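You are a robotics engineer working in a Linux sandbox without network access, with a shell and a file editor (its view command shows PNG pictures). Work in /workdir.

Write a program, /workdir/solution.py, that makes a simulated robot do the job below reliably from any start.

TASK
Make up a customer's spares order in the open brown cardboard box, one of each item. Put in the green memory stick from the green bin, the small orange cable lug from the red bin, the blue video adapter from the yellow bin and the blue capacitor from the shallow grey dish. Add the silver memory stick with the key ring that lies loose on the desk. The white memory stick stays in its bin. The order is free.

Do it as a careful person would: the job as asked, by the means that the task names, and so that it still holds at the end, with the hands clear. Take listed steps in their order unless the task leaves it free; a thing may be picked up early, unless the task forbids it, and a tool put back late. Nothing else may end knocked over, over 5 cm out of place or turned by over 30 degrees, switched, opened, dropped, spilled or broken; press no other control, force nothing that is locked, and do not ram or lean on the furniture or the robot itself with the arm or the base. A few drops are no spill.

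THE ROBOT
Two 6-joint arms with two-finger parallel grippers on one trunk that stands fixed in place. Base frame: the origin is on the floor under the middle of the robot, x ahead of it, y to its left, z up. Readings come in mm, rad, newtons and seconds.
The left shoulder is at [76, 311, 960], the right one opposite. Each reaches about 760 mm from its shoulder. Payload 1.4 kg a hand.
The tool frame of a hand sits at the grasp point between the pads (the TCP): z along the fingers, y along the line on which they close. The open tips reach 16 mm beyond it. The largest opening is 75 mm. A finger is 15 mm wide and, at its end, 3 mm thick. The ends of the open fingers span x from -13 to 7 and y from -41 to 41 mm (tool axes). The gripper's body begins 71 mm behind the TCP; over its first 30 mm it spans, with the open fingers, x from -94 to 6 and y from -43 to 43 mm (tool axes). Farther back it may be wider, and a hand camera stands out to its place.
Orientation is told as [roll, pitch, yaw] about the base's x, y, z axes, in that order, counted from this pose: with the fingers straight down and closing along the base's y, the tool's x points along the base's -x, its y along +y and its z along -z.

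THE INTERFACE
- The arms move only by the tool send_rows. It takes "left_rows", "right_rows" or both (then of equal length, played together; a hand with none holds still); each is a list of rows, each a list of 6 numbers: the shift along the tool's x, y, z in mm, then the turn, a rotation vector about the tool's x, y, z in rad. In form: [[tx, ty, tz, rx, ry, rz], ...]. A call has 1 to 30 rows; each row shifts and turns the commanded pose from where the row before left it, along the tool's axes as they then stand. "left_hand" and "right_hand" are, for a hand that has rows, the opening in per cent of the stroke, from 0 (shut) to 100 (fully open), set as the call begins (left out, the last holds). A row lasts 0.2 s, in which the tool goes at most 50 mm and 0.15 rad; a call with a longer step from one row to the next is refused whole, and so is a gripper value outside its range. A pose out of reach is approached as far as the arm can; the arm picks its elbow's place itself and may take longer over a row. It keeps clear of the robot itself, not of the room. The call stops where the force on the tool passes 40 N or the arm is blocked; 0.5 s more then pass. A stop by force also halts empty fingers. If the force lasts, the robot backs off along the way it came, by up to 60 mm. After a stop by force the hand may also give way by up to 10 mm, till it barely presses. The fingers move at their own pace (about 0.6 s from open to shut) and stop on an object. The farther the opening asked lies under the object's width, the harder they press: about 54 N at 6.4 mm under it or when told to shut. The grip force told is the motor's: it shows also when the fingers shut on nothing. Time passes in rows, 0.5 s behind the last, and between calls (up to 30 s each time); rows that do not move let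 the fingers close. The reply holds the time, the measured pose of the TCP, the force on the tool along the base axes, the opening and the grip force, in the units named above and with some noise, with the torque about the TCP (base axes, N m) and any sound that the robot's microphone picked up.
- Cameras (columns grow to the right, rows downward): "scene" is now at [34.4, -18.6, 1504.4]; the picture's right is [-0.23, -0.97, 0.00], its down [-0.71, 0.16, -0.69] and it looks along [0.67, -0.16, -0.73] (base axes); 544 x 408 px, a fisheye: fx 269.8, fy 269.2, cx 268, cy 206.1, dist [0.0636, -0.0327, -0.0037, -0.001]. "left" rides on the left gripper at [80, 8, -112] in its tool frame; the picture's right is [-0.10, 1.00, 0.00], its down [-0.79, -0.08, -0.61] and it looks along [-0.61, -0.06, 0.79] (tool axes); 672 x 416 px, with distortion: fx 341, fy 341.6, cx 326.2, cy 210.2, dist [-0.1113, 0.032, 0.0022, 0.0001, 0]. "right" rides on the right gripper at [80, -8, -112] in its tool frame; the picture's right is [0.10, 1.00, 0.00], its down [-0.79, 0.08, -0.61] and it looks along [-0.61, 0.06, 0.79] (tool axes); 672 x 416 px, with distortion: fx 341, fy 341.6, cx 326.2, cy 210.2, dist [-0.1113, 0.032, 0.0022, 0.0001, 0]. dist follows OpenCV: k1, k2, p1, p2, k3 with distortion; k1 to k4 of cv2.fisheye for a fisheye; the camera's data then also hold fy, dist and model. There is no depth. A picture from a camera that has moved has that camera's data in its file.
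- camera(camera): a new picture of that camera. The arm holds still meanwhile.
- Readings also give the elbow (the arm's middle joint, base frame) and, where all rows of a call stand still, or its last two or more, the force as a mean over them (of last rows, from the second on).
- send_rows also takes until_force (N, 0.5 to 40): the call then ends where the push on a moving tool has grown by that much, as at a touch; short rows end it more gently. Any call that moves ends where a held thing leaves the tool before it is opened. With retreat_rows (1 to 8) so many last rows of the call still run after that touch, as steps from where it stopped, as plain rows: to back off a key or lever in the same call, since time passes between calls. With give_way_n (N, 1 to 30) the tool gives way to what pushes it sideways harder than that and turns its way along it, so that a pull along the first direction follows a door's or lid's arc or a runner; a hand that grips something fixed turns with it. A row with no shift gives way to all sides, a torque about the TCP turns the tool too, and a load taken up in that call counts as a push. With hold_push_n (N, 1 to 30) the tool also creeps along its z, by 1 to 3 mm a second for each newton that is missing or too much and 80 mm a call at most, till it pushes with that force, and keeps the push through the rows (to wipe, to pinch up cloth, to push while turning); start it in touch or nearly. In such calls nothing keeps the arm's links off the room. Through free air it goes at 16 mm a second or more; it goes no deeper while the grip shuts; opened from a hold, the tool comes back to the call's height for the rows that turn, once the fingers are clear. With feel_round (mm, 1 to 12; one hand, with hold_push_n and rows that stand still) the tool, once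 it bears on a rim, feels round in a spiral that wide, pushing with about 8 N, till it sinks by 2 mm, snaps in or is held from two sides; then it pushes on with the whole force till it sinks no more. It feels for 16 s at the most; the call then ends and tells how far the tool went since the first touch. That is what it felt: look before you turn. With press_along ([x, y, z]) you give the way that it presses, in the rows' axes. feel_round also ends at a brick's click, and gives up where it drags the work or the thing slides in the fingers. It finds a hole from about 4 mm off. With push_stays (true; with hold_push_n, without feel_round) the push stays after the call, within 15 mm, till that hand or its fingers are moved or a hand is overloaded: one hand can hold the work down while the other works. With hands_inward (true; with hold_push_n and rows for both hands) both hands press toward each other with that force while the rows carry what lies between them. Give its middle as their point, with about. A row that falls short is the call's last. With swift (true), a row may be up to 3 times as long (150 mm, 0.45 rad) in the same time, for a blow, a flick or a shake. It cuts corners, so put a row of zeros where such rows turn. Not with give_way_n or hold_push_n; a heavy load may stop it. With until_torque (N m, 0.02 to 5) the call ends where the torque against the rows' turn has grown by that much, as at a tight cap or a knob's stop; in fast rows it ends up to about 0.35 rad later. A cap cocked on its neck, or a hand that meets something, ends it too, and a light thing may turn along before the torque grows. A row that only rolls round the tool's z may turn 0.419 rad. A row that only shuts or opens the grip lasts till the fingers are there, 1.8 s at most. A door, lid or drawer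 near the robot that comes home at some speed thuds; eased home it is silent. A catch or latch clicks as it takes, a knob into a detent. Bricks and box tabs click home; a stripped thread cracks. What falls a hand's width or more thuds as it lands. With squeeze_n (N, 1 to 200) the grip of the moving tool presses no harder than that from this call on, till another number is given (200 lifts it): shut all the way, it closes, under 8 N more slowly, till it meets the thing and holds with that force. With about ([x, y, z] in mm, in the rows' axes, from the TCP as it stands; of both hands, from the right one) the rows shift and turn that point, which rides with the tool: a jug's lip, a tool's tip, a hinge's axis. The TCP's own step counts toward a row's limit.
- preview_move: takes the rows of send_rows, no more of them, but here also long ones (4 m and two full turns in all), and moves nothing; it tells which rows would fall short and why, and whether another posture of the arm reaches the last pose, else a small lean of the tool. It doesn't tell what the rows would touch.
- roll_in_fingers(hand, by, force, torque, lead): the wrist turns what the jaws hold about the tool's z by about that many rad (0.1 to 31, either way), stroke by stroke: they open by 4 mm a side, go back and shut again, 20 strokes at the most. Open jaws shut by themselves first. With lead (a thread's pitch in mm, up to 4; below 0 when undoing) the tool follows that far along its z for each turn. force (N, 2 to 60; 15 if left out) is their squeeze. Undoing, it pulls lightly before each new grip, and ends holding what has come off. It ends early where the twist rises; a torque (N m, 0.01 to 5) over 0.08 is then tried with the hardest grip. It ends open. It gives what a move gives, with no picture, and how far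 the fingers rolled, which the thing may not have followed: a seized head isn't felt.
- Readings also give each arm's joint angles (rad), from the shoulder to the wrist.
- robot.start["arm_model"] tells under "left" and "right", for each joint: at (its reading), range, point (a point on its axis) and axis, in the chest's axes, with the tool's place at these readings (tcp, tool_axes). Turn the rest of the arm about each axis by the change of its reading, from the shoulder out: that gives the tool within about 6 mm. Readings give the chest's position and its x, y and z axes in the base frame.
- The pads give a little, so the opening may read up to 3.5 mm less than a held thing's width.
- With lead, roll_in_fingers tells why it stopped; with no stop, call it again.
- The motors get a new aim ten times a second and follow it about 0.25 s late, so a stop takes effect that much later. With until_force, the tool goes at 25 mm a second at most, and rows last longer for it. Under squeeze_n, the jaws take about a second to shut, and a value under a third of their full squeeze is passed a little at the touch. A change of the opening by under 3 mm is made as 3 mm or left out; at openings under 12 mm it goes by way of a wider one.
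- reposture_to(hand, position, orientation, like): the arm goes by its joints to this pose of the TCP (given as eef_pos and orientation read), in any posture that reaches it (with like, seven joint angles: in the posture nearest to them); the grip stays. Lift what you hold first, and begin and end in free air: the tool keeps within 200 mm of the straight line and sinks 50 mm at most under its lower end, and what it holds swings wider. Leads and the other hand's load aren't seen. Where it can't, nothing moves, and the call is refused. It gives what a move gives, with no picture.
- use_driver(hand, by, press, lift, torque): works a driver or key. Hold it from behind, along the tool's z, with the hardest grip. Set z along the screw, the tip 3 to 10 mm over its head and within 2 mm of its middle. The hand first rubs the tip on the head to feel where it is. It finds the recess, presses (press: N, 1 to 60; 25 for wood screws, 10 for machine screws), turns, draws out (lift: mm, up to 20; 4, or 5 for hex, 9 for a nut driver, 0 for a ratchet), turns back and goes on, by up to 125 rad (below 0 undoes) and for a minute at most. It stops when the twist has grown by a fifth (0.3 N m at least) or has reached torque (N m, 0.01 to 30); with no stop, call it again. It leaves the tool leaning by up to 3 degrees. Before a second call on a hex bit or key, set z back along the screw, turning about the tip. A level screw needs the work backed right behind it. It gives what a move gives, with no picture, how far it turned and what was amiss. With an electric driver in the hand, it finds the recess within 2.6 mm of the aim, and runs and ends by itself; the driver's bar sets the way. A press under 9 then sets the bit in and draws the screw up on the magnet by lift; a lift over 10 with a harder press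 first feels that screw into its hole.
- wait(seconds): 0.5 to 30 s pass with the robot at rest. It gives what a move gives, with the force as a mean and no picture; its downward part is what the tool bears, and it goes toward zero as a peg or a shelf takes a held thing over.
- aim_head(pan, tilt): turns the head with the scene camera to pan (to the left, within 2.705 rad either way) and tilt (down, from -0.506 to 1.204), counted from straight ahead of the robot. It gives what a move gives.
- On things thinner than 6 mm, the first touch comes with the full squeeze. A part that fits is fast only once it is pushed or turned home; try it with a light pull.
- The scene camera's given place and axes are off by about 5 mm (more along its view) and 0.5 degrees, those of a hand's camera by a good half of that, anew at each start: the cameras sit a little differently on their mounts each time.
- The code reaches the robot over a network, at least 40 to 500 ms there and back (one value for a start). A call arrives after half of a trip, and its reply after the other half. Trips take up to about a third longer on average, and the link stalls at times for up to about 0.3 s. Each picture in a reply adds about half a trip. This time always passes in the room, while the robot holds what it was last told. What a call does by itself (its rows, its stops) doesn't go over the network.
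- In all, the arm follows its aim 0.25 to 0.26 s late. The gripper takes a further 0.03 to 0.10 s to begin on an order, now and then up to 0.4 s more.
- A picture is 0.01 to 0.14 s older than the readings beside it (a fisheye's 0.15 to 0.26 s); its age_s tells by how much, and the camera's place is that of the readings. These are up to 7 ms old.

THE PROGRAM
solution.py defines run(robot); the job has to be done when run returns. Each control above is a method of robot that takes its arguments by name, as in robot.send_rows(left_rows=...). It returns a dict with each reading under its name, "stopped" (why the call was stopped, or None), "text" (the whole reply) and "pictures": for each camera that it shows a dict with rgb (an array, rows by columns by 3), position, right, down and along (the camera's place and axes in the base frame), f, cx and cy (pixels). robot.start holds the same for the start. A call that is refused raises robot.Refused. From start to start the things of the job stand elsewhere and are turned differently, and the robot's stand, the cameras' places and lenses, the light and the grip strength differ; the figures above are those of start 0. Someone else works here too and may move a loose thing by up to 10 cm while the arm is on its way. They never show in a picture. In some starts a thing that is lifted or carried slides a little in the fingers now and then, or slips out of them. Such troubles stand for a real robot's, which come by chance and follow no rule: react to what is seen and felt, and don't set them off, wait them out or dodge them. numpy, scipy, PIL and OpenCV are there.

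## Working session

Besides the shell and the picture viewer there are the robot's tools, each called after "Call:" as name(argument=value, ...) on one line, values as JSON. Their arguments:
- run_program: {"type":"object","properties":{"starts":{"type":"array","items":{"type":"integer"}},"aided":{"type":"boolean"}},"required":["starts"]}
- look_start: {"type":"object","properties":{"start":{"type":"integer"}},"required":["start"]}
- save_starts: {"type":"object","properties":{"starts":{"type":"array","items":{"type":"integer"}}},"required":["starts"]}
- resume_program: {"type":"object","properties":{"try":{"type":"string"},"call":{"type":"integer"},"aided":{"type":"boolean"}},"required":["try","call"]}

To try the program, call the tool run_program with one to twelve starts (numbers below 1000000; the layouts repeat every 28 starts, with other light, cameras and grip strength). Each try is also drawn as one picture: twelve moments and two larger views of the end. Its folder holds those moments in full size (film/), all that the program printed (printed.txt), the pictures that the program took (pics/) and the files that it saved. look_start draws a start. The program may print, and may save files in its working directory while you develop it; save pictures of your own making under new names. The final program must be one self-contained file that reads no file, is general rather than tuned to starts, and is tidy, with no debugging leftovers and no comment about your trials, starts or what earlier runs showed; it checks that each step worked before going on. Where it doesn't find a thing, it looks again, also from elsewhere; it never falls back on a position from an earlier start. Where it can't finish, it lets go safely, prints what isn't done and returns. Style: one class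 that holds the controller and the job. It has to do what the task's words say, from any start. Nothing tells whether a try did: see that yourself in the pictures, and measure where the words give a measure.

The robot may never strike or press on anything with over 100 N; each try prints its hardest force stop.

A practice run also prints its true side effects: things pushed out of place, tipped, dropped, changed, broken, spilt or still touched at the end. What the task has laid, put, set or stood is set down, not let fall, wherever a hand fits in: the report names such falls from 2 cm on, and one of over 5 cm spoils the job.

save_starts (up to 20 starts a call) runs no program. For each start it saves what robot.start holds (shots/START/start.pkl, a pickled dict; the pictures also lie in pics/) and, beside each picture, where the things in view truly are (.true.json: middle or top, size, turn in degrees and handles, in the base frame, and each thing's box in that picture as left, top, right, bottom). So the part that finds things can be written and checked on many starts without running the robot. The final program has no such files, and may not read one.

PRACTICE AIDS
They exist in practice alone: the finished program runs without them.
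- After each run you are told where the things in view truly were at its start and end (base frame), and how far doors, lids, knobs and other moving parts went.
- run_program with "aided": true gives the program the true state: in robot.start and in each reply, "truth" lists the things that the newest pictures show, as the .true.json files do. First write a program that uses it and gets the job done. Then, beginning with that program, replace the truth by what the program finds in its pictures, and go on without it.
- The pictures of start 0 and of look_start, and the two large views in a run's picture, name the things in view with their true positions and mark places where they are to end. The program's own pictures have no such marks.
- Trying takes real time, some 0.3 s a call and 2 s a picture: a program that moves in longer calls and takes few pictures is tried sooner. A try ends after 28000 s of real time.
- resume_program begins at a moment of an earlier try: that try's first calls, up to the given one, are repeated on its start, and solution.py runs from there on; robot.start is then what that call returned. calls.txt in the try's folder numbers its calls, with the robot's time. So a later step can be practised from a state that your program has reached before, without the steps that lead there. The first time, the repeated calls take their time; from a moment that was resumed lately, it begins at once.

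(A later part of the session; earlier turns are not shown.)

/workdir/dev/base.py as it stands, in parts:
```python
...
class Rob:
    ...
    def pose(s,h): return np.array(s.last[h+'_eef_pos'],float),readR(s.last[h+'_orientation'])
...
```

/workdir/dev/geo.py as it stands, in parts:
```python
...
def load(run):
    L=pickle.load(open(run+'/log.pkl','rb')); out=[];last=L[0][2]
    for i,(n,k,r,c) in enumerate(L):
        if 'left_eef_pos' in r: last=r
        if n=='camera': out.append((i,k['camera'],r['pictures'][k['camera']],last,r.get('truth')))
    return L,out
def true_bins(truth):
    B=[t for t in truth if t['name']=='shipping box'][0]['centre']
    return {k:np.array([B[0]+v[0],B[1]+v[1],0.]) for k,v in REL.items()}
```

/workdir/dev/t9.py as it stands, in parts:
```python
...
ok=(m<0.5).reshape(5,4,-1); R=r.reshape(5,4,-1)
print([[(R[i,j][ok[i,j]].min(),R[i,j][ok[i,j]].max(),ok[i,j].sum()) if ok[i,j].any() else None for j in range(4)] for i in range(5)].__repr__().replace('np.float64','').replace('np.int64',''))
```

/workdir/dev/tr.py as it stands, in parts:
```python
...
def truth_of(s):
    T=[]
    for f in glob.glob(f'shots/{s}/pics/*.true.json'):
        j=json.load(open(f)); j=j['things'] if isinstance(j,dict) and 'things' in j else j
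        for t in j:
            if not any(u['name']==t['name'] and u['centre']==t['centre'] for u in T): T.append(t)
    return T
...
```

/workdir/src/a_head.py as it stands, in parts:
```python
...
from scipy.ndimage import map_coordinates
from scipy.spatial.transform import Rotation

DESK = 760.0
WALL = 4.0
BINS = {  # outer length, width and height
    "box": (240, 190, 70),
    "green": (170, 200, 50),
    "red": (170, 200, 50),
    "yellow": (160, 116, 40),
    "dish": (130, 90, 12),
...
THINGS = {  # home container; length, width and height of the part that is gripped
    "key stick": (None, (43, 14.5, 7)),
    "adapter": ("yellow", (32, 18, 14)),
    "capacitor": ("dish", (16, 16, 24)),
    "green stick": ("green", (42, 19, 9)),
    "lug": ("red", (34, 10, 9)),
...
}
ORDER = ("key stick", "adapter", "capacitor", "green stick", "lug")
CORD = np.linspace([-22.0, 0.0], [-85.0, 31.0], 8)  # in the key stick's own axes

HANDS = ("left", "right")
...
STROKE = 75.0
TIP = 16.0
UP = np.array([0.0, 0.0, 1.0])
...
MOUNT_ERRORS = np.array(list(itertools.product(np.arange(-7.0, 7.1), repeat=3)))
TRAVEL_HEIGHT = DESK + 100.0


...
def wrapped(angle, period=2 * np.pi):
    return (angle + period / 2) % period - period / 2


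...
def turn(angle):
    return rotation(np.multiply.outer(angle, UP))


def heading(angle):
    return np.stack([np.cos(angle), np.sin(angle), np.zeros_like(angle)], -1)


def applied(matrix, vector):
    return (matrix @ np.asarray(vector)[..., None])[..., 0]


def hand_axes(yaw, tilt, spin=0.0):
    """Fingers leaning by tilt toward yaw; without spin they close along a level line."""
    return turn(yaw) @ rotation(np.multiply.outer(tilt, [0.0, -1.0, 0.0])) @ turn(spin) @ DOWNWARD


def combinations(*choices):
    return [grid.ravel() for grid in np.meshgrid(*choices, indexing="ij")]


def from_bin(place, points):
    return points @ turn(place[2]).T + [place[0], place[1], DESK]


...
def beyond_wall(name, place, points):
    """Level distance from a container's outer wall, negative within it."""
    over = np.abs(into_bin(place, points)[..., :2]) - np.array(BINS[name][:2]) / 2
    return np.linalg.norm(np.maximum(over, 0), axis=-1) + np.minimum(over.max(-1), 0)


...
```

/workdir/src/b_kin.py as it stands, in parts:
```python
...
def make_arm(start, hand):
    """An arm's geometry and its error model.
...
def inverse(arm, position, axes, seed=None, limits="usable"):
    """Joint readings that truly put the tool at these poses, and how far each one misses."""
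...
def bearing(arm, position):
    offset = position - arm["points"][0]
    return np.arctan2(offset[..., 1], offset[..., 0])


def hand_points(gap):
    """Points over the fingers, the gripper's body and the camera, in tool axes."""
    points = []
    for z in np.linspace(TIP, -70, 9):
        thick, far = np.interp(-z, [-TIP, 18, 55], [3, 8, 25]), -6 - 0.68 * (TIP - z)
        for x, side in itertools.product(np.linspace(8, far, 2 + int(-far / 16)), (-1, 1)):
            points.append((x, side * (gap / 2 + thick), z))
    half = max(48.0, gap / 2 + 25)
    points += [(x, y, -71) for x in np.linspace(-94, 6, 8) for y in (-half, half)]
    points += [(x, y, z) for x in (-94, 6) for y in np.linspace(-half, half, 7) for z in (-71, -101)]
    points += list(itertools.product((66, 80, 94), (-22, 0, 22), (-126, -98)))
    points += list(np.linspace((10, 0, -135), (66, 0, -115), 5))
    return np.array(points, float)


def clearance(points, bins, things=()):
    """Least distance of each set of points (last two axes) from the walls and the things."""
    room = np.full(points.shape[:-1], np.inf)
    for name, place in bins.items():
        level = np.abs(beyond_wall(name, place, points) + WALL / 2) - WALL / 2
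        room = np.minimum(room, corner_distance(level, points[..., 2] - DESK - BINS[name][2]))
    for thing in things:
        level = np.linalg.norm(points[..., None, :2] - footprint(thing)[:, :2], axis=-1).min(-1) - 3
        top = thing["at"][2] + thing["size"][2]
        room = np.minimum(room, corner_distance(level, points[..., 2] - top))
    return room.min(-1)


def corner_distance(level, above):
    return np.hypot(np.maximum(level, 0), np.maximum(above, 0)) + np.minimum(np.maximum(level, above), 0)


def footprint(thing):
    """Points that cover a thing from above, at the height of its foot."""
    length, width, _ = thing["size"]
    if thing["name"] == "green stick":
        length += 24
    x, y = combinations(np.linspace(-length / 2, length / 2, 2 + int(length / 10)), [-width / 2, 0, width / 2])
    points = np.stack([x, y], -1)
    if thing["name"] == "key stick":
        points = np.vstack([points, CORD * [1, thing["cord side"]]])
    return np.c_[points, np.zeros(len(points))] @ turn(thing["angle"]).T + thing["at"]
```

```bash
cd /workdir && python3 - <<'EOF'
s=open('src/a_head.py').read()
s=s.replace('''TRAVEL_HEIGHT = DESK + 100.0
''','''FINGER_FACE = np.array([(x, 0, z) for z in np.arange(TIP, -12, -2) for x in np.arange(6, 0.68 * (z - TIP) - 6.1, -2)])
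TRAVEL_HEIGHT = DESK + 110.0  # of the fingertips
SQUEEZE = 20.0
PRESS = 7.0  # how far the soft arm aims past a surface to be sure of touching it
''')
open('src/a_head.py','w').write(s)
s=open('src/b_kin.py').read()
s=s.replace('''    points += list(np.linspace((10, 0, -135), (66, 0, -115), 5))
''','''    points += list(np.linspace((10, 0, -135), (66, 0, -115), 5))
    points += [40 * heading(angle) + [0, 0, z] for angle in np.arange(8) * np.pi / 4 for z in (-130, -160, -190)]
''')
s=s.replace('''"""Points over the fingers, the gripper's body and the camera, in tool axes."""''','''"""Points over the fingers, the gripper's body, the camera and the wrist, in tool axes."""''')
open('src/b_kin.py','w').write(s)
EOF
cat > src/e_plan.py <<'EOF'
# ---------------------------------------------------------------- planning

def placed(points, position, axes):
    return points @ axes.swapaxes(-1, -2) + position[..., None, :]


def pinch_offset(axes, height):
    """From the spot of the floor under the middle of the grip on a thing this high, to the TCP."""
    face = FINGER_FACE @ axes.swapaxes(-1, -2)
    lowest = face[..., 2].min(-1, keepdims=True)
    grips = face[..., 2] - lowest < height
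    middle = (face * grips[..., None]).sum(-2) / grips.sum(-1)[..., None]
    return -np.concatenate([middle[..., :2], lowest], -1)


def ways_up(arm, position, axes, points, bins, things, limits="usable"):
    """For each low pose the best straight way up (per mm of height), and the room that it leaves."""
    room, ways = np.full(len(position), -np.inf), np.tile(UP, (len(position), 1))
    joints, miss = inverse(arm, position, axes, limits=limits)
    index = np.flatnonzero(miss < 1)
    if not len(index):
        return ways, room
    position, axes, joints = position[index], axes[index], joints[index]
    body = placed(points, position, axes)
    above_desk = body[:, points[:, 2] < -60, 2].min(1) - DESK - WALL
    least = np.minimum(clearance(body, bins, things), above_desk)
    height = np.maximum(TRAVEL_HEIGHT - body[..., 2].min(1), 0)[:, None]
    backward = -axes[..., 2] / np.maximum(-axes[:, 2:, 2], 0.5) * [1, 1, 0]
    inward = -heading(bearing(arm, position))
    for rank, (back, lean) in enumerate(((0.7, 0), (0.7, 0.25), (0, 0), (0, 0.3))):
        way = UP + back * backward + lean * inward
        free = np.min([least] + [clearance(body + (share * height * way)[:, None], bins, things)
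                                 for share in (0.15, 0.3, 0.5, 0.7)], 0)
        free = np.minimum(free, 25) - 0.3 * rank
        free[inverse(arm, position + height * way, axes, joints, limits)[1] > 1] = -np.inf
        better = free > room[index]
        room[index[better]], ways[index[better]] = free[better], way[better]
    return ways, room


def plan_look(arm, target, distance, swing=0.0):
    """A pose at travel height or more from which the hand's camera sees the target."""
    yaw, tilt, slant = combinations(np.radians(np.arange(-90, 91, 15)), np.radians(np.arange(0, 51, 10)),
                                    np.radians([18, 26, 34]))
    axes = hand_axes(bearing(arm, target) + yaw, tilt)
    sight = applied(axes, np.stack([-np.sin(slant), 0 * slant, np.cos(slant)], -1))
    position = target - distance * sight - axes @ [80, 0, -112]
    lowest = placed(hand_points(STROKE), position, axes)[..., 2].min(1)
    position += sight * (np.maximum(TRAVEL_HEIGHT - lowest, 0) / sight[:, 2])[:, None]
    cost = np.arccos(-sight[:, 2]) + 0.5 * tilt + 0.3 * np.abs(yaw - swing) + np.abs(slant - np.radians(24)) \
        + inverse(arm, position, axes)[1]
    return position[cost.argmin()], axes[cost.argmin()]


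def plan_grasp(arm, thing, bins, others, liked_tilt):
    """The best grasp across a thing's width with the fingertips on the floor, or None."""
    length, width, height = thing["size"]
    oblong = length > width + 4
    sense, skew, slide, tilt = combinations(
        [0, np.pi], np.radians(np.arange(-16, 17, 8) if oblong else np.arange(-75, 91, 15)),
        np.unique(np.array([-0.3, 0, 0.3]) * (length - width)), np.radians(np.arange(-15, 46, 5)))
    yaw = thing["angle"] + sense + skew
    axes = hand_axes(yaw, tilt)
    position = thing["at"] + slide[:, None] * heading(thing["angle"]) + pinch_offset(axes, height)
    for gap in (width + 28, width + 16):
        ways, room = ways_up(arm, position, axes, hand_points(gap), bins, others)
        score = np.minimum(room, 18) - 14 * np.abs(tilt - liked_tilt) - 0.2 * np.abs(slide) \
            - 22 * np.abs(skew) * oblong - np.abs(wrapped(yaw - bearing(arm, position)))
        best = np.argmax(np.where(room > 5, score, -np.inf))
        if room[best] > 5:
            return {"position": position[best], "axes": axes[best], "way": ways[best], "gap": gap,
                    "tilt": tilt[best], "skew": skew[best] * oblong, "thing": thing}
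    return None


def follow(grasp, thing):
    """The same grasp on a thing that is now seen a little differently."""
    old = grasp["thing"]
    oblong = thing["size"][0] > thing["size"][1] + 4
    spin = turn(wrapped(thing["angle"] - old["angle"], np.pi) * oblong)
    return dict(grasp, thing=thing, axes=spin @ grasp["axes"],
                position=thing["at"] + spin @ (grasp["position"] - old["at"]))


def plan_release(arm, load, bins, others, name="box"):
    """The best pose that sets the load (its points in tool axes) on a container's floor, or None."""
    half = np.array(BINS[name][:2]) / 2 - 28
    x, y, yaw, tilt = combinations(np.linspace(-half[0], half[0], 9), np.linspace(-half[1], half[1], 7),
                                   np.radians(np.arange(-90, 91, 30)), load["tilt"] + np.radians([0, -10, 10, -20]))
    spot = from_bin(bins[name], np.stack([x, y, np.full(len(x), WALL)], -1))
    axes = hand_axes(bearing(arm, spot) + yaw, tilt)
    points = placed(np.vstack([load["points"], FINGER_FACE[:7]]), np.zeros_like(spot), axes)
    position = spot - points[:, :-7].mean(1) * [1, 1, 0] - points[..., 2].min(1)[:, None] * UP
    points = points[:, :-7] + position[:, None]
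    apart = -beyond_wall(name, bins[name], points).max(1) - WALL
    for other in others:
        between = np.linalg.norm(points[:, :, None, :2] - footprint(other)[:, :2], axis=-1)
        apart = np.minimum(apart, between.min((1, 2)) - 8)
    fall = points[..., 2].max(1) - DESK - WALL
    score = np.minimum(apart, 22) - 1.2 * fall - 2 * np.abs(yaw) \
        - 0.03 * np.linalg.norm(position - arm["points"][0], axis=1)
    index = np.flatnonzero(apart > 6)
    index = index[inverse(arm, position[index], axes[index])[1] < 1]
    index = index[np.argsort(-score[index])[:300]]
    if not len(index):
        return None
    gap = load["width"] + 14
    ways, room = ways_up(arm, position[index], axes[index], np.vstack([hand_points(gap), load["points"]]),
                         bins, others)
    total = np.where(room > 6, score[index] + np.minimum(room, 18), -np.inf)
    best = total.argmax()
    if room[best] <= 6:
        return None
    return {"position": position[index[best]], "axes": axes[index[best]], "way": ways[best], "gap": gap,
            "score": total[best], "tilt": tilt[index[best]], "fall": fall[index[best]], "room": room[best]}


def load_of(grasp):
    """What the hand holds once the fingers have shut: the thing lies squarely between them."""
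    thing, axes = grasp["thing"], grasp["axes"]
    at = thing["at"] + axes[:, 1] * ((grasp["position"] - thing["at"]) @ axes[:, 1])
    thing = dict(thing, at=at, angle=thing["angle"] + grasp["skew"])
    return {"thing": thing, "points": (footprint(thing) - grasp["position"]) @ axes, "tilt": grasp["tilt"],
            "width": thing["size"][1], "grasp": grasp}


def released(load, position, axes):
    """The thing as it lies after the hand has let go of it at this pose."""
    thing, grasp = load["thing"], load["grasp"]
    spin = axes @ grasp["axes"].T
    at, along = position + spin @ (thing["at"] - grasp["position"]), spin @ heading(thing["angle"])
    return dict(thing, at=np.r_[at[:2], DESK + WALL], angle=np.arctan2(along[1], along[0]))


EOF
cat > dev/truth.py <<'EOF'
TRUE_NAMES = {'box':'shipping box','green':'passed bin','red':'failed bin','yellow':'untested bin','dish':'parts dish'}
def true_things(truth):
    out={}
    sticks=sorted([t for t in truth if t['name']=='memory stick'],key=lambda t:t['centre'][1])
    def add(name,t,angle,off=(0,0)):
        at=np.array([t['centre'][0],t['centre'][1],t['foot_top_z'][0]],float)+turn(angle)@[off[0],off[1],0]
        out[name]={'name':name,'at':at,'angle':angle,'size':THINGS[name][1],'cord side':-1}
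    for t in truth:
        y=np.radians(t['yaw'])
        if t['name']=='keyring memory stick': add('key stick',t,y+np.pi/2,(32,12))
        if t['name']=='video adapter': add('adapter',t,y+np.pi/2)
        if t['name']=='capacitor': add('capacitor',t,0.)
        if t['name']=='cable lug': add('lug',t,y)
    if len(sticks)==2:
        add('green stick',sticks[0],np.radians(sticks[0]['yaw'])-np.pi/2,(6,0)); add('white stick',sticks[1],np.radians(sticks[1]['yaw'])-np.pi/2)
    return out
EOF
cat > dev/t13.py <<'EOF'
import sys,time,pickle,glob
exec(''.join(open(f).read() for f in sorted(glob.glob('src/[a-e]*.py'))+['dev/truth.py']))
import geo,tr
np.set_printoptions(precision=0,suppress=True,linewidth=200)
for s in map(int,sys.argv[1:]):
    st=pickle.load(open(f'shots/{s}/start.pkl','rb')); T=tr.truth_of(s); bins=geo.true_bins(T); things=true_things(T)
    print('start',s,bins['box'])
    for name in ORDER:
        if name not in things: print(name,'no truth'); continue
        arm=make_arm(st,'left' if name in('lug','green stick') else 'right'); t=time.time()
        others=[v for k,v in things.items() if k!=name]
        g=plan_grasp(arm,things[name],bins,others,0.)
        if g is None: print('  ',name,'no grasp'); continue
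        t1=time.time(); load=load_of(g); r=plan_release(arm,load,bins,others)
        txt='   %-11s tilt %3.0f skew %3.0f way %s gap %.0f'%(name,np.degrees(g['tilt']),np.degrees(g['skew']),g['way']*10,g['gap'])
        if r is None: print(txt,'no release'); continue
        things[name]=released(load,r['position'],r['axes'])
        print(txt,'| tilt %3.0f fall %2.0f room %2.0f score %3.0f at %s way %s  %.1fs %.1fs'%(np.degrees(r['tilt']),r['fall'],r['room'],r['score'],things[name]['at'][:2]-bins['box'][:2],r['way']*10,t1-t,time.time()-t1))
EOF
python3 dev/t13.py 0 4 5 7 9 15 22 23
```

```text
start 0 [520.  80.   0.]
   key stick   tilt  30 skew   0 way [-4. -1. 10.] gap 42 | tilt  30 fall  0 room  9 score   4 at [ 39. -39.] way [-4. -0. 10.]  0.7s 1.4s
   adapter     tilt   0 skew   0 way [ 0.  0. 10.] gap 46 | tilt  10 fall  6 room 15 score  13 at [-69. -22.] way [-2. -2. 10.]  2.4s 0.9s
   capacitor   tilt   0 skew   0 way [ 0.  0. 10.] gap 44 no release
   green stick tilt   0 skew   0 way [ 0.  0. 10.] gap 47 | tilt   0 fall  0 room 19 score  25 at [-23.  22.] way [-3.  1. 10.]  3.2s 1.8s
lug no truth
start 4 [470.  30.   0.]
   key stick   tilt  35 skew   0 way [-5.  1. 10.] gap 42 | tilt  35 fall  0 room 18 score  22 at [33. 36.] way [-4. -3. 10.]  0.4s 2.6s
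   adapter     tilt   0 skew   0 way [ 0.  0. 10.] gap 46 | tilt   0 fall  0 room 17 score  24 at [-69. -22.] way [-2. -2. 10.]  2.3s 3.0s
capacitor no truth
   green stick tilt   0 skew   0 way [ 0.  0. 10.] gap 47 | tilt   0 fall  0 room  9 score  13 at [-46.  45.] way [ 0.  0. 10.]  2.7s 0.9s
lug no truth
start 5 [470. 130.   0.]
   key stick   tilt  40 skew   0 way [-3. -1. 10.] gap 42 | tilt  40 fall  0 room 17 score  19 at [-17.  -1.] way [-7. -0. 10.]  0.2s 2.9s
   adapter     tilt   0 skew   0 way [ 0.  0. 10.] gap 46 | tilt  10 fall  6 room 14 score   9 at [-46. -45.] way [-2. -2. 10.]  2.1s 1.1s
   capacitor   tilt   0 skew   0 way [ 0.  0. 10.] gap 44 no release
   green stick tilt   0 skew   0 way [ 0.  0. 10.] gap 47 | tilt   0 fall  0 room  7 score  11 at [ 0. 45.] way [ 0.  0. 10.]  3.0s 1.7s
lug no truth
start 7 [420.  80.   0.]
   key stick   tilt  30 skew   0 way [-4.  0. 10.] gap 42 | tilt  30 fall  0 room 22 score  22 at [ 61. -14.] way [-4. -1. 10.]  0.6s 3.8s
   adapter     tilt   0 skew   0 way [ 0.  0. 10.] gap 46 | tilt   0 fall  0 room 24 score  25 at [-46. -22.] way [-2. -2. 10.]  2.5s 3.8s
   capacitor   tilt   0 skew   0 way [ 0.  0. 10.] gap 44 | tilt   0 fall  0 room 15 score  16 at [-69.  22.] way [-1. -2. 10.]  2.2s 3.8s
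   green stick tilt   0 skew   0 way [ 0.  0. 10.] gap 47 | tilt   0 fall  0 room  8 score  17 at [ 0. 45.] way [ 0.  0. 10.]  3.5s 2.3s
   lug         tilt  10 skew   0 way [-1. -0. 10.] gap 38 | tilt  10 fall  0 room 11 score  16 at [69. 45.] way [-0.  1. 10.]  1.3s 3.7s
start 9 [470.  30.   0.]
   key stick   tilt  35 skew   0 way [-5. -1. 10.] gap 42 | tilt  35 fall  0 room 22 score  21 at [ 63. -25.] way [-4.  2. 10.]  0.4s 3.4s
   adapter     tilt   0 skew   0 way [ 0.  0. 10.] gap 46 | tilt   0 fall  0 room 18 score  23 at [-69.  22.] way [-2. -2. 10.]  2.6s 3.2s
   capacitor   tilt   0 skew   0 way [ 0.  0. 10.] gap 44 | tilt   0 fall  0 room 19 score  19 at [-46. -45.] way [-2. -2. 10.]  2.0s 3.4s
   green stick tilt   0 skew   0 way [ 0.  0. 10.] gap 47 | tilt   0 fall  0 room  8 score  15 at [ 0. 45.] way [-2.  1. 10.]  3.1s 1.1s
   lug         tilt  20 skew   0 way [-3. -0. 10.] gap 38 | tilt  20 fall  0 room 12 score  16 at [69. 45.] way [-0.  3. 10.]  0.8s 3.3s
start 15 [520. 130.   0.]
   key stick no grasp
   adapter     tilt   0 skew   0 way [-3. -2. 10.] gap 46 no release
   capacitor   tilt   0 skew   0 way [ 0.  0. 10.] gap 44 no release
   green stick tilt   0 skew   0 way [ 0.  0. 10.] gap 47 | tilt   0 fall  0 room 25 score  26 at [-46.  22.] way [ 0.  0. 10.]  3.2s 3.2s
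   lug         tilt  30 skew   0 way [-4. -0. 10.] gap 38 | tilt  30 fall  0 room 19 score  24 at [46.  0.] way [-4.  1. 10.]  0.6s 3.3s
start 22 [470.  30.   0.]
   key stick   tilt  40 skew   0 way [-6. -0. 10.] gap 42 | tilt  40 fall  0 room 24 score  21 at [ 63. -25.] way [ 0.  0. 10.]  0.3s 3.2s
   adapter     tilt   0 skew   0 way [ 0.  0. 10.] gap 46 | tilt   0 fall  0 room 18 score  23 at [-69.  22.] way [-2. -2. 10.]  2.9s 3.6s
   capacitor   tilt   0 skew   0 way [ 0.  0. 10.] gap 44 | tilt   0 fall  0 room 19 score  19 at [-46. -45.] way [-2. -2. 10.]  1.9s 3.3s
   green stick tilt   0 skew   0 way [ 0.  0. 10.] gap 47 | tilt   0 fall  0 room  8 score  15 at [ 0. 45.] way [-2.  1. 10.]  3.1s 1.0s
   lug         tilt  20 skew   0 way [-3. -0. 10.] gap 38 | tilt  20 fall  0 room 12 score  16 at [69. 45.] way [-0.  3. 10.]  0.9s 3.2s
start 23 [470.  80.   0.]
   key stick   tilt  40 skew  16 way [-5. -3. 10.] gap 42 | tilt  40 fall  0 room 11 score  16 at [-38.  -9.] way [-6. -1. 10.]  0.2s 3.1s
   adapter     tilt   0 skew   0 way [ 0.  0. 10.] gap 46 | tilt  10 fall  6 room 17 score   4 at [  0. -45.] way [-2. -2. 10.]  2.4s 2.0s
   capacitor   tilt   0 skew   0 way [ 0.  0. 10.] gap 44 | tilt   0 fall  0 room 11 score   7 at [-69. -45.] way [-2. -2. 10.]  1.9s 2.2s
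   green stick tilt   0 skew   0 way [ 0.  0. 10.] gap 47 | tilt   0 fall  0 room  8 score   9 at [-69.  45.] way [ 0.  0. 10.]  3.5s 1.5s
   lug         tilt  20 skew   0 way [-3. -0. 10.] gap 38 | tilt  20 fall  0 room 21 score  23 at [69.  0.] way [-3. -0. 10.]  0.9s 3.4s
```

```bash
cd /workdir && python3 - <<'EOF'
s=open('src/a_head.py').read()
s=s.replace('''CORD = np''','''SEATS = {  # where each thing is best put, from the box's middle
    "key stick": (55, -35), "adapter": (-10, -50), "capacitor": (-75, -50), "green stick": (-55, 45), "lug": (45, 50),
}
CORD = np''').replace('''ORDER = ("key stick", "adapter", "capacitor", "green stick", "lug")
''','').replace('''SEATS = {  # where each thing is best put, from the box's middle
    "key stick": (55, -35), "adapter": (-10, -50), "capacitor": (-75, -50), "green stick": (-55, 45), "lug": (45, 50),
}''','''ORDER = {  # what goes into the box, and where it best lies from the box's middle
    "key stick": (55, -35, 0),
    "adapter": (-15, -50, 0),
    "capacitor": (-75, -50, 0),
    "green stick": (-55, 45, 0),
    "lug": (45, 50, 0),
}''').replace('''SQUEEZE = 20.0''','''AMPLE = 25.0  # more clearance than this counts for nothing
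SQUEEZE = 20.0''')
open('src/a_head.py','w').write(s)
s=open('src/b_kin.py').read()
old=s[s.index('def clearance'):s.index('def corner_distance')]
new='''def clearance(points, bins, things=()):
    """Least distance of each set of points (last two axes) from the walls and the things."""
    room = np.full(points.shape[:-1], AMPLE)
    for name, place in bins.items():
        above = points[..., 2] - DESK - BINS[name][2]
        near = above < AMPLE
        level = np.abs(beyond_wall(name, place, points[near]) + WALL / 2) - WALL / 2
        room[near] = np.minimum(room[near], corner_distance(level, above[near]))
    for thing in things:
        above = points[..., 2] - thing["at"][2] - thing["size"][2]
        near = above < AMPLE
        level = KDTree(footprint(thing)[:, :2]).query(points[near][:, :2], distance_upper_bound=2 * AMPLE)[0] - 3
        room[near] = np.minimum(room[near], corner_distance(level, above[near]))
    return room.min(-1)


'''
s=s.replace(old,new)
open('src/b_kin.py','w').write(s)
s=open('src/a_head.py').read()
s=s.replace('from scipy.spatial.transform','from scipy.spatial import KDTree\nfrom scipy.spatial.transform')
open('src/a_head.py','w').write(s)
s=open('src/e_plan.py').read()
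s=s.replace('free = np.minimum(free, 25) - 0.3 * rank','free -= 0.3 * rank')
s=s.replace('''def plan_grasp(''','''def least_tilt(arm, spot):
    """How far the fingers have to lean outward to reach this spot with ease."""
    tilt = np.radians(np.arange(0, 36, 5))
    axes = hand_axes(bearing(arm, spot) + 0 * tilt, tilt)
    reached = inverse(arm, spot + pinch_offset(axes, 10), axes)[1] < 1
    return tilt[reached.argmax() if reached.any() else -1]


def plan_grasp(''')
s=s.replace('def plan_release(arm, load, bins, others, name="box"):','def plan_release(arm, load, bins, others, seat, name="box"):')
s=s.replace('''- 1.2 * fall - 2 * np.abs(yaw) \\
        - 0.03 * np.linalg.norm(position - arm["points"][0], axis=1)''','''- 1.2 * fall - 2 * np.abs(yaw) - 0.12 * np.linalg.norm(spot - seat, axis=1)''')
s+='''def pushed(thing, way, lanes, steps):
    """Where a thing ends after each of so many 3 mm strokes of a flat pusher, for each way and lane.

    Returns where the pusher's middle starts, and the thing's places and angles.
    """
    across = np.cross(UP, way)
    shape = footprint(dict(thing, at=np.zeros(3), angle=0.0), 3.0) - DRAG_CENTRE
    centre = np.tile(thing["at"] + turn(thing["angle"]) @ DRAG_CENTRE, (len(way), 1))
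    angle, origin, track = np.full(len(way), thing["angle"]), centre + lanes[:, None] * across, []

    def depths(half_width):
        arms = shape @ turn(angle).swapaxes(-1, -2)
        offsets = arms + (centre - origin)[:, None]
        in_lane = np.abs((offsets * across[:, None]).sum(-1)) < half_width
        return arms, np.where(in_lane, (offsets * way[:, None]).sum(-1), np.inf)

    first = np.minimum(depths(16)[1].min(1), 0) - 12
    for step in range(steps):
        arms, depth = depths(8)
        sunk = first[:, None] + 3 * (step + 1) - depth
        sunk = np.where((sunk > 0) & (sunk < 8), sunk, 0)
        lever = np.cross(UP, (arms * sunk[..., None]).sum(1) / (sunk.sum(1, keepdims=True) + 1e-9))
        stroke = sunk.max(1, keepdims=True) * way
        spin = (lever * stroke).sum(1) / (DRAG_RADIUS ** 2 + (lever ** 2).sum(1))
        centre, angle = centre + stroke - spin[:, None] * lever, angle + spin
        track.append((centre - turn(angle) @ DRAG_CENTRE, angle))
    return origin + first[:, None] * way, *map(np.array, zip(*track))


def plan_rake(arm, thing, bins, others):
    """The best stroke of the shut fingers that draws a thing nearer or turns it lengthwise, or None."""
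    yaw, lanes = combinations(bearing(arm, thing["at"]) + np.radians(np.arange(-45, 46, 15)), np.arange(-50, 51, 10.0))
    begin, places, angles = pushed(thing, -heading(yaw), lanes, 50)
    step, push = combinations(np.arange(9, 50, 5), np.arange(len(yaw)))
    places, angles = places[step, push], angles[step, push]
    spare = 525 + 135 * np.abs(np.cos(angles - bearing(arm, places))) ** 1.5 \\
        - np.linalg.norm((places - arm["points"][0])[:, :2], axis=1)
    shapes = placed(footprint(dict(thing, at=np.zeros(3), angle=0.0)), places, turn(angles))
    score = np.minimum(spare, 70) - 0.2 * step
    score[clearance(shapes, bins, others) < AMPLE - 1] = -np.inf
    choice, side, tilt, easing = combinations(np.argsort(-score)[:60], [-1, 1], np.radians(np.arange(25, 56, 10)),
                                              np.radians([0, 15, 30]))
    step, push, score = step[choice], push[choice], score[choice] - 12 * tilt - 6 * easing
    poses = []
    for share in np.linspace(0, 1, 4):
        axes = hand_axes(yaw[push], tilt - share * easing, side * np.pi / 2)
        tip = placed(RAKE_TIP, np.zeros((len(push), 3)), axes)
        offset = np.c_[tip[..., :2].mean(1), tip[..., 2].min(1)]
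        poses.append((begin[push] - share * 3 * (step[:, None] + 1) * heading(yaw[push]) - offset, axes))
    points = hand_points(0)
    for position, axes in poses:
        index = np.flatnonzero(np.isfinite(score))
        fails = (clearance(placed(points, position[index], axes[index]), bins, others) < 10) \\
            | (inverse(arm, position[index], axes[index])[1] > 1)
        score[index[fails]] = -np.inf
        if fails.all():
            return None
    for best in np.argsort(-score)[:min(20, np.isfinite(score).sum())]:
        path = [(position[best], axes[best]) for position, axes in poses]
        ways, room = ways_up(arm, *map(np.array, zip(path[0], path[-1])), points, bins, others)
        if room.min() > 2:
            return {"position": path[0][0], "axes": path[0][1], "way": ways[0], "gap": 0, "thing": thing,
                    "stroke": [(path[0][1].T @ (position - path[0][0]), path[0][1].T @ axes) for position, axes in path],
                    "info": (np.degrees([tilt[best], easing[best], yaw[push[best]]]), side[best], lanes[push[best]], 3 * step[best], places[choice[best]], np.degrees(angles[choice[best]]), spare[choice[best]])}
    return None


'''
open('src/e_plan.py','w').write(s)
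s=open('src/b_kin.py').read()
old=s[s.index('def footprint'):]
new='''def footprint(thing, spacing=9.0):
    """Points that cover a thing from above, at the height of its foot."""
    length, width, _ = thing["size"]
    if thing["name"] == "green stick":
        length += 24
    x, y = combinations(*(np.linspace(-side / 2, side / 2, 2 + int(side / spacing)) for side in (length, width)))
    points = np.stack([x, y], -1)
    if thing["name"] == "key stick":
        points = np.vstack([points, np.linspace(*CORD, 2 + int(70 / spacing)) * [1, thing["cord side"]]])
    return np.c_[points, np.zeros(len(points))] @ turn(thing["angle"]).T + thing["at"]


'''
s=s.replace(old,new)
open('src/b_kin.py','w').write(s)
s=open('src/a_head.py').read()
s=s.replace('''CORD = np.linspace([-22.0, 0.0], [-85.0, 31.0], 8)  # in the key stick's own axes
''','''CORD = np.array([[-22.0, 0.0], [-85.0, 31.0]])  # its ends, in the key stick's own axes
DRAG_CENTRE = np.array([-4.0, 0.0, 0.0])  # the middle and the spread of a pushed thing's friction
DRAG_RADIUS = 20.0
''').replace('''TRAVEL_HEIGHT =''','''RAKE_TIP = np.array(list(itertools.product((-6, 6), (-3, 3), [TIP])))
TRAVEL_HEIGHT =''')
open('src/a_head.py','w').write(s)
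EOF
cat > dev/t13.py <<'EOF'
import sys,time,pickle,glob
exec(''.join(open(f).read() for f in sorted(glob.glob('src/[a-e]*.py'))+['dev/truth.py']))
import geo,tr
np.set_printoptions(precision=0,suppress=True,linewidth=200)
for s in map(int,sys.argv[1:]):
    st=pickle.load(open(f'shots/{s}/start.pkl','rb')); T=tr.truth_of(s); bins=geo.true_bins(T); things=true_things(T)
    for n,rel,a in(('adapter',(-40,-167),np.pi/2),('capacitor',(-40,-285),0.),('lug',(150,190),0.),('green stick',(-30,203),np.pi/2),('white stick',(-30,277),np.pi/2)):
        things[n]={'name':n,'at':np.r_[bins['box'][:2]+rel,764],'angle':a,'size':THINGS[n][1]}
    print('start',s,bins['box'])
    for name in ORDER:
        arm=make_arm(st,'left' if name in('lug','green stick') else 'right'); t=time.time()
        others=[v for k,v in things.items() if k!=name]
        seat=np.r_[bins['box'][:2],764]+ORDER[name]; lt=least_tilt(arm,seat)
        for k in range(4):
            g=plan_grasp(arm,things[name],bins,others,lt)
            if g is not None: break
            r=plan_rake(arm,things[name],bins,others)
            print('   rake',things[name]['at'],np.degrees([things[name]['angle']]),r and r['info'],'%.1fs'%(time.time()-t))
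            if r is None: break
            things[name]=dict(things[name],at=r['info'][4],angle=np.radians(r['info'][5]))
        if g is None: print('  ',name,'no grasp'); continue
        t1=time.time(); load=load_of(g); r=plan_release(arm,load,bins,others,seat)
        txt='   %-11s like %2.0f tilt %3.0f skew %3.0f gap %.0f'%(name,np.degrees(lt),np.degrees(g['tilt']),np.degrees(g['skew']),g['gap'])
        if r is None: print(txt,'no release'); continue
        things[name]=released(load,r['position'],r['axes'])
        print(txt,'| tilt %3.0f fall %2.0f room %2.0f score %3.0f at %s %.1fs %.1fs'%(np.degrees(r['tilt']),r['fall'],r['room'],r['score'],things[name]['at'][:2]-bins['box'][:2],t1-t,time.time()-t1))
EOF
python3 dev/t13.py 0 1 5 10 15 20 21 12 | sed 's/array//g;s/np.float64//g;s/np.int64//g'
```

```text
start 0 [520.  80.   0.]
   key stick   like 35 tilt  35 skew   0 gap 42 | tilt  45 fall 18 room 13 score   9 at [ 63. -16.] 0.1s 0.5s
   adapter     like 20 tilt  20 skew   0 gap 46 | tilt  20 fall  0 room 17 score  34 at [-46. -22.] 0.2s 0.5s
   capacitor   like  5 tilt   5 skew   0 gap 44 no release
   green stick like  0 tilt   0 skew   0 gap 47 | tilt   0 fall  0 room  7 score  28 at [-46.  45.] 0.3s 0.5s
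   lug         like 15 tilt  30 skew   0 gap 38 | tilt  30 fall  0 room 17 score  36 at [46. 45.] 0.1s 0.5s
start 1 [470.  80.   0.]
   rake [ 684. -120.  760.] [114.] (([35.,  0., 16.]), (-1), (-10.0), (87), ([ 614., -148.,  760.]), (181.3502375513569), (79.95225430454843)) 0.7s
   key stick   like 25 tilt  25 skew   0 gap 42 | tilt  25 fall  0 room 19 score  32 at [ 45. -19.] 0.8s 0.6s
   adapter     like 10 tilt  10 skew   0 gap 46 | tilt  10 fall  0 room 25 score  37 at [-23. -22.] 0.2s 0.6s
   capacitor   like  0 tilt   0 skew   0 gap 44 | tilt   0 fall  0 room 11 score  25 at [-69. -45.] 0.2s 0.4s
   green stick like  0 tilt   0 skew   0 gap 47 | tilt   0 fall  0 room 10 score  26 at [-46.  22.] 0.3s 0.5s
   lug         like  0 tilt  20 skew   0 gap 38 | tilt  20 fall  0 room  6 score  13 at [23. 45.] 0.1s 0.4s
start 5 [470. 130.   0.]
   key stick   like 30 tilt  40 skew   0 gap 42 | tilt  40 fall  0 room 17 score  30 at [-19. -23.] 0.1s 0.6s
   adapter     like 15 tilt  15 skew   0 gap 46 | tilt  15 fall  0 room  7 score  14 at [-69. -45.] 0.2s 0.4s
   capacitor   like  5 tilt   5 skew   0 gap 44 | tilt  15 fall  4 room  6 score   5 at [-69.   0.] 0.2s 0.2s
   green stick like  0 tilt   0 skew   0 gap 47 | tilt   0 fall  0 room 17 score  27 at [ 0. 22.] 0.3s 0.5s
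   lug         like  0 tilt  20 skew   0 gap 38 | tilt  20 fall  0 room 13 score  26 at [69. 45.] 0.1s 0.4s
start 10 [470. 130.   0.]
   rake [701. -37. 760.] [161.] (([45., 30., 37.]), (1), (-20.0), (147), ([ 612., -117.,  760.]), (356.5370233807734), (64.34592466579807)) 0.4s
   key stick   like 30 tilt  25 skew   0 gap 42 | tilt  25 fall  0 room  6 score  18 at [ -7. -12.] 0.5s 0.4s
   adapter     like 15 tilt  15 skew   0 gap 46 | tilt  25 fall  6 room 16 score  19 at [-46.  22.] 0.2s 0.4s
   capacitor   like  5 tilt   5 skew   0 gap 44 | tilt  15 fall  4 room  8 score   4 at [-69. -22.] 0.2s 0.2s
   green stick like  0 tilt   0 skew   0 gap 47 | tilt   0 fall  0 room 15 score  20 at [46. 22.] 0.3s 0.5s
   lug         like  0 tilt  20 skew   0 gap 38 | tilt  20 fall  0 room  8 score  18 at [ 0. 45.] 0.1s 0.4s
start 15 [520. 130.   0.]
   rake [ 690. -126.  760.] [-34.] (([35.,  0., 30.]), (-1), (-30.0), (102), ([ 594., -154.,  760.]), (48.069182874325996), (75.11842125440785)) 0.6s
   key stick   like 35 tilt  35 skew   0 gap 42 | tilt  35 fall  0 room 11 score   9 at [-30. -13.] 0.8s 0.3s
   adapter     like 25 tilt  25 skew   0 gap 46 | tilt  35 fall  6 room  8 score   4 at [-46.  22.] 0.2s 0.3s
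   capacitor   like 15 tilt  15 skew   0 gap 44 no release
   green stick like  0 tilt   0 skew   0 gap 47 | tilt  10 fall 11 room 25 score  14 at [46. 22.] 0.3s 0.4s
   lug         like 10 tilt  30 skew   0 gap 38 | tilt  30 fall  0 room 15 score  26 at [ 46. -45.] 0.1s 0.5s
start 20 [520.  80.   0.]
   rake [ 716. -132.  760.] [137.] (([45., 15., -1.]), (-1), (-10.0), (102), ([ 625., -146.,  760.]), (202.15286123442831), (72.91299095918123)) 0.6s
   key stick   like 35 tilt  30 skew   0 gap 42 | tilt  30 fall  0 room 24 score  29 at [-40.  -8.] 0.7s 0.5s
   adapter     like 20 tilt  20 skew   0 gap 46 | tilt  30 fall  6 room 13 score  16 at [-46.  45.] 0.2s 0.4s
   capacitor   like  5 tilt   5 skew   0 gap 44 | tilt  15 fall  4 room 11 score  12 at [-69. -45.] 0.2s 0.3s
   green stick like  0 tilt   0 skew   0 gap 47 | tilt  10 fall 11 room  8 score  -7 at [  0. -45.] 0.3s 0.3s
   lug         like 15 tilt  30 skew   0 gap 38 | tilt  30 fall  0 room 18 score  33 at [69.  0.] 0.1s 0.4s
start 21 [470. 130.   0.]
   rake [706. -62. 760.] [-54.] (([45.,  0., 35.]), (-1), (-40.0), (117), ([605., -90., 760.]), (34.56987120753722), (70.20742972606774)) 0.6s
   key stick   like 30 tilt  30 skew   0 gap 42 | tilt  40 fall 18 room 16 score  13 at [ 62. -14.] 0.7s 0.4s
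   adapter     like 15 tilt  15 skew   0 gap 46 | tilt  15 fall  0 room 23 score  35 at [-46. -22.] 0.2s 0.4s
   capacitor   like  5 tilt   5 skew   0 gap 44 no release
   green stick like  0 tilt   0 skew   0 gap 47 | tilt   0 fall  0 room  7 score  28 at [-46.  45.] 0.3s 0.7s
   lug         like  0 tilt  20 skew   0 gap 38 | tilt  20 fall  0 room 12 score  33 at [46. 45.] 0.1s 0.4s
start 12 [470.  30.   0.]
   rake [ 705. -204.  760.] [104.] (([35.,  0., 24.]), (1), (-10.0), (87), ([ 643., -240.,  760.]), (185.26935419068894), (73.99118953111758)) 0.7s
   key stick   like 15 tilt  25 skew   0 gap 42 | tilt  25 fall  0 room 17 score  32 at [ 53. -17.] 0.8s 0.6s
   adapter     like  0 tilt   0 skew   0 gap 46 | tilt   0 fall  0 room 19 score  38 at [-23. -45.] 0.2s 0.6s
   capacitor   like  0 tilt   0 skew   0 gap 44 | tilt   0 fall  0 room 17 score  33 at [-69. -22.] 0.2s 0.4s
   green stick like  0 tilt   0 skew   0 gap 47 | tilt   0 fall  0 room 18 score  35 at [-23.  22.] 0.3s 0.4s
   lug         like  5 tilt  20 skew   0 gap 38 | tilt  20 fall  0 room 12 score  23 at [69. 45.] 0.1s 0.4s
```

```bash
cd /workdir && python3 - <<'EOF'
s=open('src/e_plan.py').read()
old=s[s.index('def least_tilt'):s.index('def pushed')]
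new='''def is_oblong(thing):
    return thing["size"][0] > thing["size"][1] + 4


def plan_grasp(arm, thing, bins, others, seat):
    """The best grasp across a thing's width with the fingertips on the floor, or None.

    The thing is to be set down as level as it lay, so the grasp's tilt has to suit the seat too.
    """
    length, width, height = thing["size"]
    skews = np.arange(-16, 17, 8) if is_oblong(thing) else np.arange(-75, 91, 15)
    sense, skew, slide, level = combinations([0, np.pi], np.radians(skews),
                                             np.unique(np.array([-0.3, 0, 0.3]) * (length - width)), range(len(TILTS)))
    yaw, tilt, skew = thing["angle"] + sense + skew, TILTS[level], skew * is_oblong(thing)
    axes = hand_axes(yaw, tilt)
    position = thing["at"] + slide[:, None] * heading(thing["angle"]) + pinch_offset(axes, height)
    for gap in (width + 28, width + 16):
        ways, room = ways_up(arm, position, axes, hand_points(gap), bins, others)
        score = np.minimum(room, 18) - 12 * np.abs(tilt) - 0.2 * np.abs(slide) - 22 * np.abs(skew) \\
            - np.abs(wrapped(yaw - bearing(arm, position)))
        best = None
        for group in range(len(TILTS)):
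            index = np.flatnonzero((room > 5) & (level == group))
            if not len(index):
                continue
            i = index[score[index].argmax()]
            grasp = {"position": position[i], "axes": axes[i], "way": ways[i], "gap": gap,
                     "tilt": tilt[i], "skew": skew[i], "thing": thing}
            release = plan_release(arm, load_of(grasp), bins, others, seat, coarse=True)
            grasp["score"] = score[i] + (release["score"] if release else -50)
            if best is None or grasp["score"] > best["score"]:
                best = grasp
        if best:
            return best
    return None


def follow(grasp, thing):
    """The same grasp on a thing that is now seen a little differently."""
    old = grasp["thing"]
    spin = turn(wrapped(thing["angle"] - old["angle"], np.pi) * is_oblong(thing))
    return dict(grasp, thing=thing, axes=spin @ grasp["axes"],
                position=thing["at"] + spin @ (grasp["position"] - old["at"]))


def load_of(grasp):
    """What the hand holds once the fingers have shut: the thing lies squarely between them."""
    thing, axes = grasp["thing"], grasp["axes"]
    at = thing["at"] + axes[:, 1] * ((grasp["position"] - thing["at"]) @ axes[:, 1])
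    thing = dict(thing, at=at, angle=thing["angle"] + grasp["skew"])
    return dict(grasp, thing=thing, points=(footprint(thing) - grasp["position"]) @ axes)


def plan_release(arm, load, bins, others, seat, coarse=False):
    """The best pose that sets the load on the box's floor near the seat, or None."""
    half, step = np.array(BINS["box"][:2]) / 2 - 30, 20 if coarse else 10
    x, y, yaw, tilt = combinations(np.arange(-half[0], half[0], step), np.arange(-half[1], half[1], step),
                                   np.radians(np.arange(-90, 91, 30 if coarse else 20)),
                                   load["tilt"] + np.radians([0] if coarse else [0, -8, 8, -18, 18]))
    spot = from_bin(bins["box"], np.stack([x, y, np.full(len(x), WALL)], -1))
    axes = hand_axes(bearing(arm, spot) + yaw, tilt)
    points, tips = (placed(part, np.zeros_like(spot), axes) for part in (load["points"], RAKE_TIP))
    position = spot - points.mean(1) * [1, 1, 0] - np.minimum(points.min(1), tips.min(1)) * UP
    points += position[:, None]
    apart = -beyond_wall("box", bins["box"], points).max(1) - WALL
    for other in others:
        between = KDTree(footprint(other)[:, :2]).query(points[..., :2], distance_upper_bound=2 * AMPLE)[0]
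        apart = np.minimum(apart, between.min(1) - 5)
    fall = points[..., 2].max(1) - DESK - WALL
    score = 0.5 * np.minimum(apart, 20) - 1.2 * fall - 2 * np.abs(yaw) - 0.15 * np.linalg.norm(spot - seat, axis=1)
    gap = load["thing"]["size"][1] + 12
    hand = np.vstack([hand_points(gap), load["points"]])
    index = np.flatnonzero(apart > 5)
    index, best = index[np.argsort(-score[index])], None
    for batch in np.array_split(index, len(index) // 200 + 1):
        if not len(batch) or best and best["score"] > score[batch[0]] + 16:
            break
        ways, room = ways_up(arm, position[batch], axes[batch], hand, bins, others)
        total = np.where(room > 5, score[batch] + np.minimum(room, 16), -np.inf)
        i = total.argmax()
        if total[i] > (best["score"] if best else -np.inf):
            best = {"position": position[batch[i]], "axes": axes[batch[i]], "way": ways[i], "gap": gap,
                    "score": total[i], "tilt": tilt[batch[i]], "fall": fall[batch[i]], "room": room[i]}
    return best


def released(load, position, axes):
    """The thing as it lies after the hand has let go of it at this pose."""
    thing, spin = load["thing"], axes @ load["axes"].T
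    at, along = position + spin @ (thing["at"] - load["position"]), spin @ heading(thing["angle"])
    return dict(thing, at=np.r_[at[:2], DESK + WALL], angle=np.arctan2(along[1], along[0]))


'''
s=s.replace(old,new)
open('src/e_plan.py','w').write(s)
s=open('src/a_head.py').read()
s=s.replace('''TRAVEL_HEIGHT =''','''TILTS = np.radians([-12, 0, 7, 14, 20, 25, 30, 35, 40, 45])
TRAVEL_HEIGHT =''')
open('src/a_head.py','w').write(s)
s=open('dev/t13.py').read()
s=s.replace('; lt=least_tilt(arm,seat)','').replace('others,lt)','others,seat)').replace("like %2.0f ","").replace("np.degrees(lt),","")
open('dev/t13.py','w').write(s)
EOF
python3 dev/t13.py 0 5 10 15 20 21 | sed 's/array//g;s/np.float64//g;s/np.int64//g'
```

```text
start 0 [520.  80.   0.]
   key stick   tilt  40 skew   0 gap 42 | tilt  40 fall  0 room 18 score  23 at [ 67. -18.] 0.7s 0.3s
   adapter     tilt  14 skew   0 gap 46 | tilt  14 fall  0 room 18 score  19 at [-50. -35.] 1.6s 0.3s
   capacitor   tilt  25 skew   0 gap 44 | tilt  25 fall  0 room 17 score  13 at [-50.  25.] 1.3s 0.5s
   green stick tilt   7 skew   0 gap 47 | tilt   7 fall  0 room 16 score  16 at [ 0. 35.] 1.5s 0.6s
   lug         tilt  30 skew   0 gap 38 | tilt  30 fall  0 room 16 score  22 at [50. 45.] 0.7s 0.3s
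start 5 [470. 130.   0.]
   key stick   tilt  45 skew  16 gap 42 | tilt  45 fall  0 room 18 score  14 at [-28. -29.] 0.4s 0.7s
   adapter     tilt  25 skew   0 gap 46 | tilt  25 fall  0 room 16 score  13 at [-40.  25.] 1.6s 0.3s
   capacitor   tilt   7 skew   0 gap 44 | tilt   7 fall  0 room 10 score  16 at [-80. -45.] 1.5s 0.4s
   green stick tilt   0 skew   0 gap 47 | tilt   0 fall  0 room 17 score  11 at [40. 35.] 1.3s 0.6s
   lug         tilt  30 skew   0 gap 38 | tilt  30 fall  0 room 16 score  11 at [ 70. -45.] 1.0s 0.4s
start 10 [470. 130.   0.]
   rake [701. -37. 760.] [161.] (([45., 30., 37.]), (1), (-20.0), (147), ([ 612., -117.,  760.]), (356.5370233807734), (64.34592466579807)) 0.4s
   key stick   tilt  40 skew  16 gap 42 | tilt  40 fall  0 room 15 score  22 at [ 66. -16.] 1.2s 0.3s
   adapter     tilt  20 skew   0 gap 46 | tilt  20 fall  0 room 18 score  21 at [-30. -25.] 1.5s 0.4s
   capacitor   tilt   7 skew   0 gap 44 | tilt   7 fall  0 room 13 score  18 at [-80. -35.] 1.4s 0.4s
   green stick tilt   0 skew   0 gap 47 | tilt   0 fall  0 room 17 score  24 at [-60.  35.] 1.8s 0.6s
   lug         tilt  20 skew   0 gap 38 | tilt  20 fall  0 room 16 score  23 at [50. 35.] 1.1s 0.3s
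start 15 [520. 130.   0.]
   rake [ 690. -126.  760.] [-34.] (([35.,  0., 30.]), (-1), (-30.0), (102), ([ 594., -154.,  760.]), (48.069182874325996), (75.11842125440785)) 0.6s
   key stick   tilt  40 skew   0 gap 42 | tilt  40 fall  0 room 14 score   8 at [-24. -16.] 1.3s 0.6s
   adapter     tilt  40 skew   0 gap 46 | tilt  40 fall  0 room 14 score  10 at [-30.  35.] 1.2s 0.9s
   capacitor   tilt  35 skew   0 gap 44 | tilt  35 fall  0 room  8 score   5 at [-70.   5.] 1.0s 1.3s
   green stick tilt   7 skew   0 gap 47 | tilt   7 fall  0 room 16 score  11 at [30. 35.] 1.6s 0.5s
   lug         tilt  30 skew   0 gap 38 | tilt  30 fall  0 room 16 score  19 at [80. 45.] 0.7s 0.3s
start 20 [520.  80.   0.]
   rake [ 716. -132.  760.] [137.] (([45., 15., -1.]), (-1), (-10.0), (102), ([ 625., -146.,  760.]), (202.15286123442831), (72.91299095918123)) 0.5s
   key stick   tilt  25 skew   0 gap 42 | tilt  25 fall  0 room 18 score  16 at [ -2. -24.] 1.2s 0.4s
   adapter     tilt  14 skew   0 gap 46 | tilt  14 fall  0 room 16 score  18 at [-50. -25.] 1.7s 0.4s
   capacitor   tilt  25 skew   0 gap 44 | tilt  25 fall  0 room 17 score  12 at [-50.  35.] 1.4s 0.7s
   green stick tilt  20 skew   0 gap 47 | tilt  20 fall  0 room 20 score   8 at [50. 25.] 1.1s 0.5s
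   lug         tilt  30 skew   0 gap 38 | tilt  30 fall  0 room 16 score  11 at [ 50. -45.] 0.7s 0.3s
start 21 [470. 130.   0.]
   rake [706. -62. 760.] [-54.] (([45.,  0., 35.]), (-1), (-40.0), (117), ([605., -90., 760.]), (34.56987120753722), (70.20742972606774)) 0.5s
   key stick   tilt  40 skew   0 gap 42 | tilt  40 fall  0 room 15 score  22 at [ 66. -16.] 1.3s 0.4s
   adapter     tilt  20 skew   0 gap 46 | tilt  20 fall  0 room 18 score  21 at [-30. -25.] 1.5s 0.4s
   capacitor   tilt   7 skew   0 gap 44 | tilt   7 fall  0 room 13 score  18 at [-80. -35.] 1.5s 0.4s
   green stick tilt   0 skew   0 gap 47 | tilt   0 fall  0 room 17 score  24 at [-60.  35.] 1.8s 0.6s
   lug         tilt  20 skew   0 gap 38 | tilt  20 fall  0 room 16 score  23 at [50. 35.] 1.1s 0.3s
```

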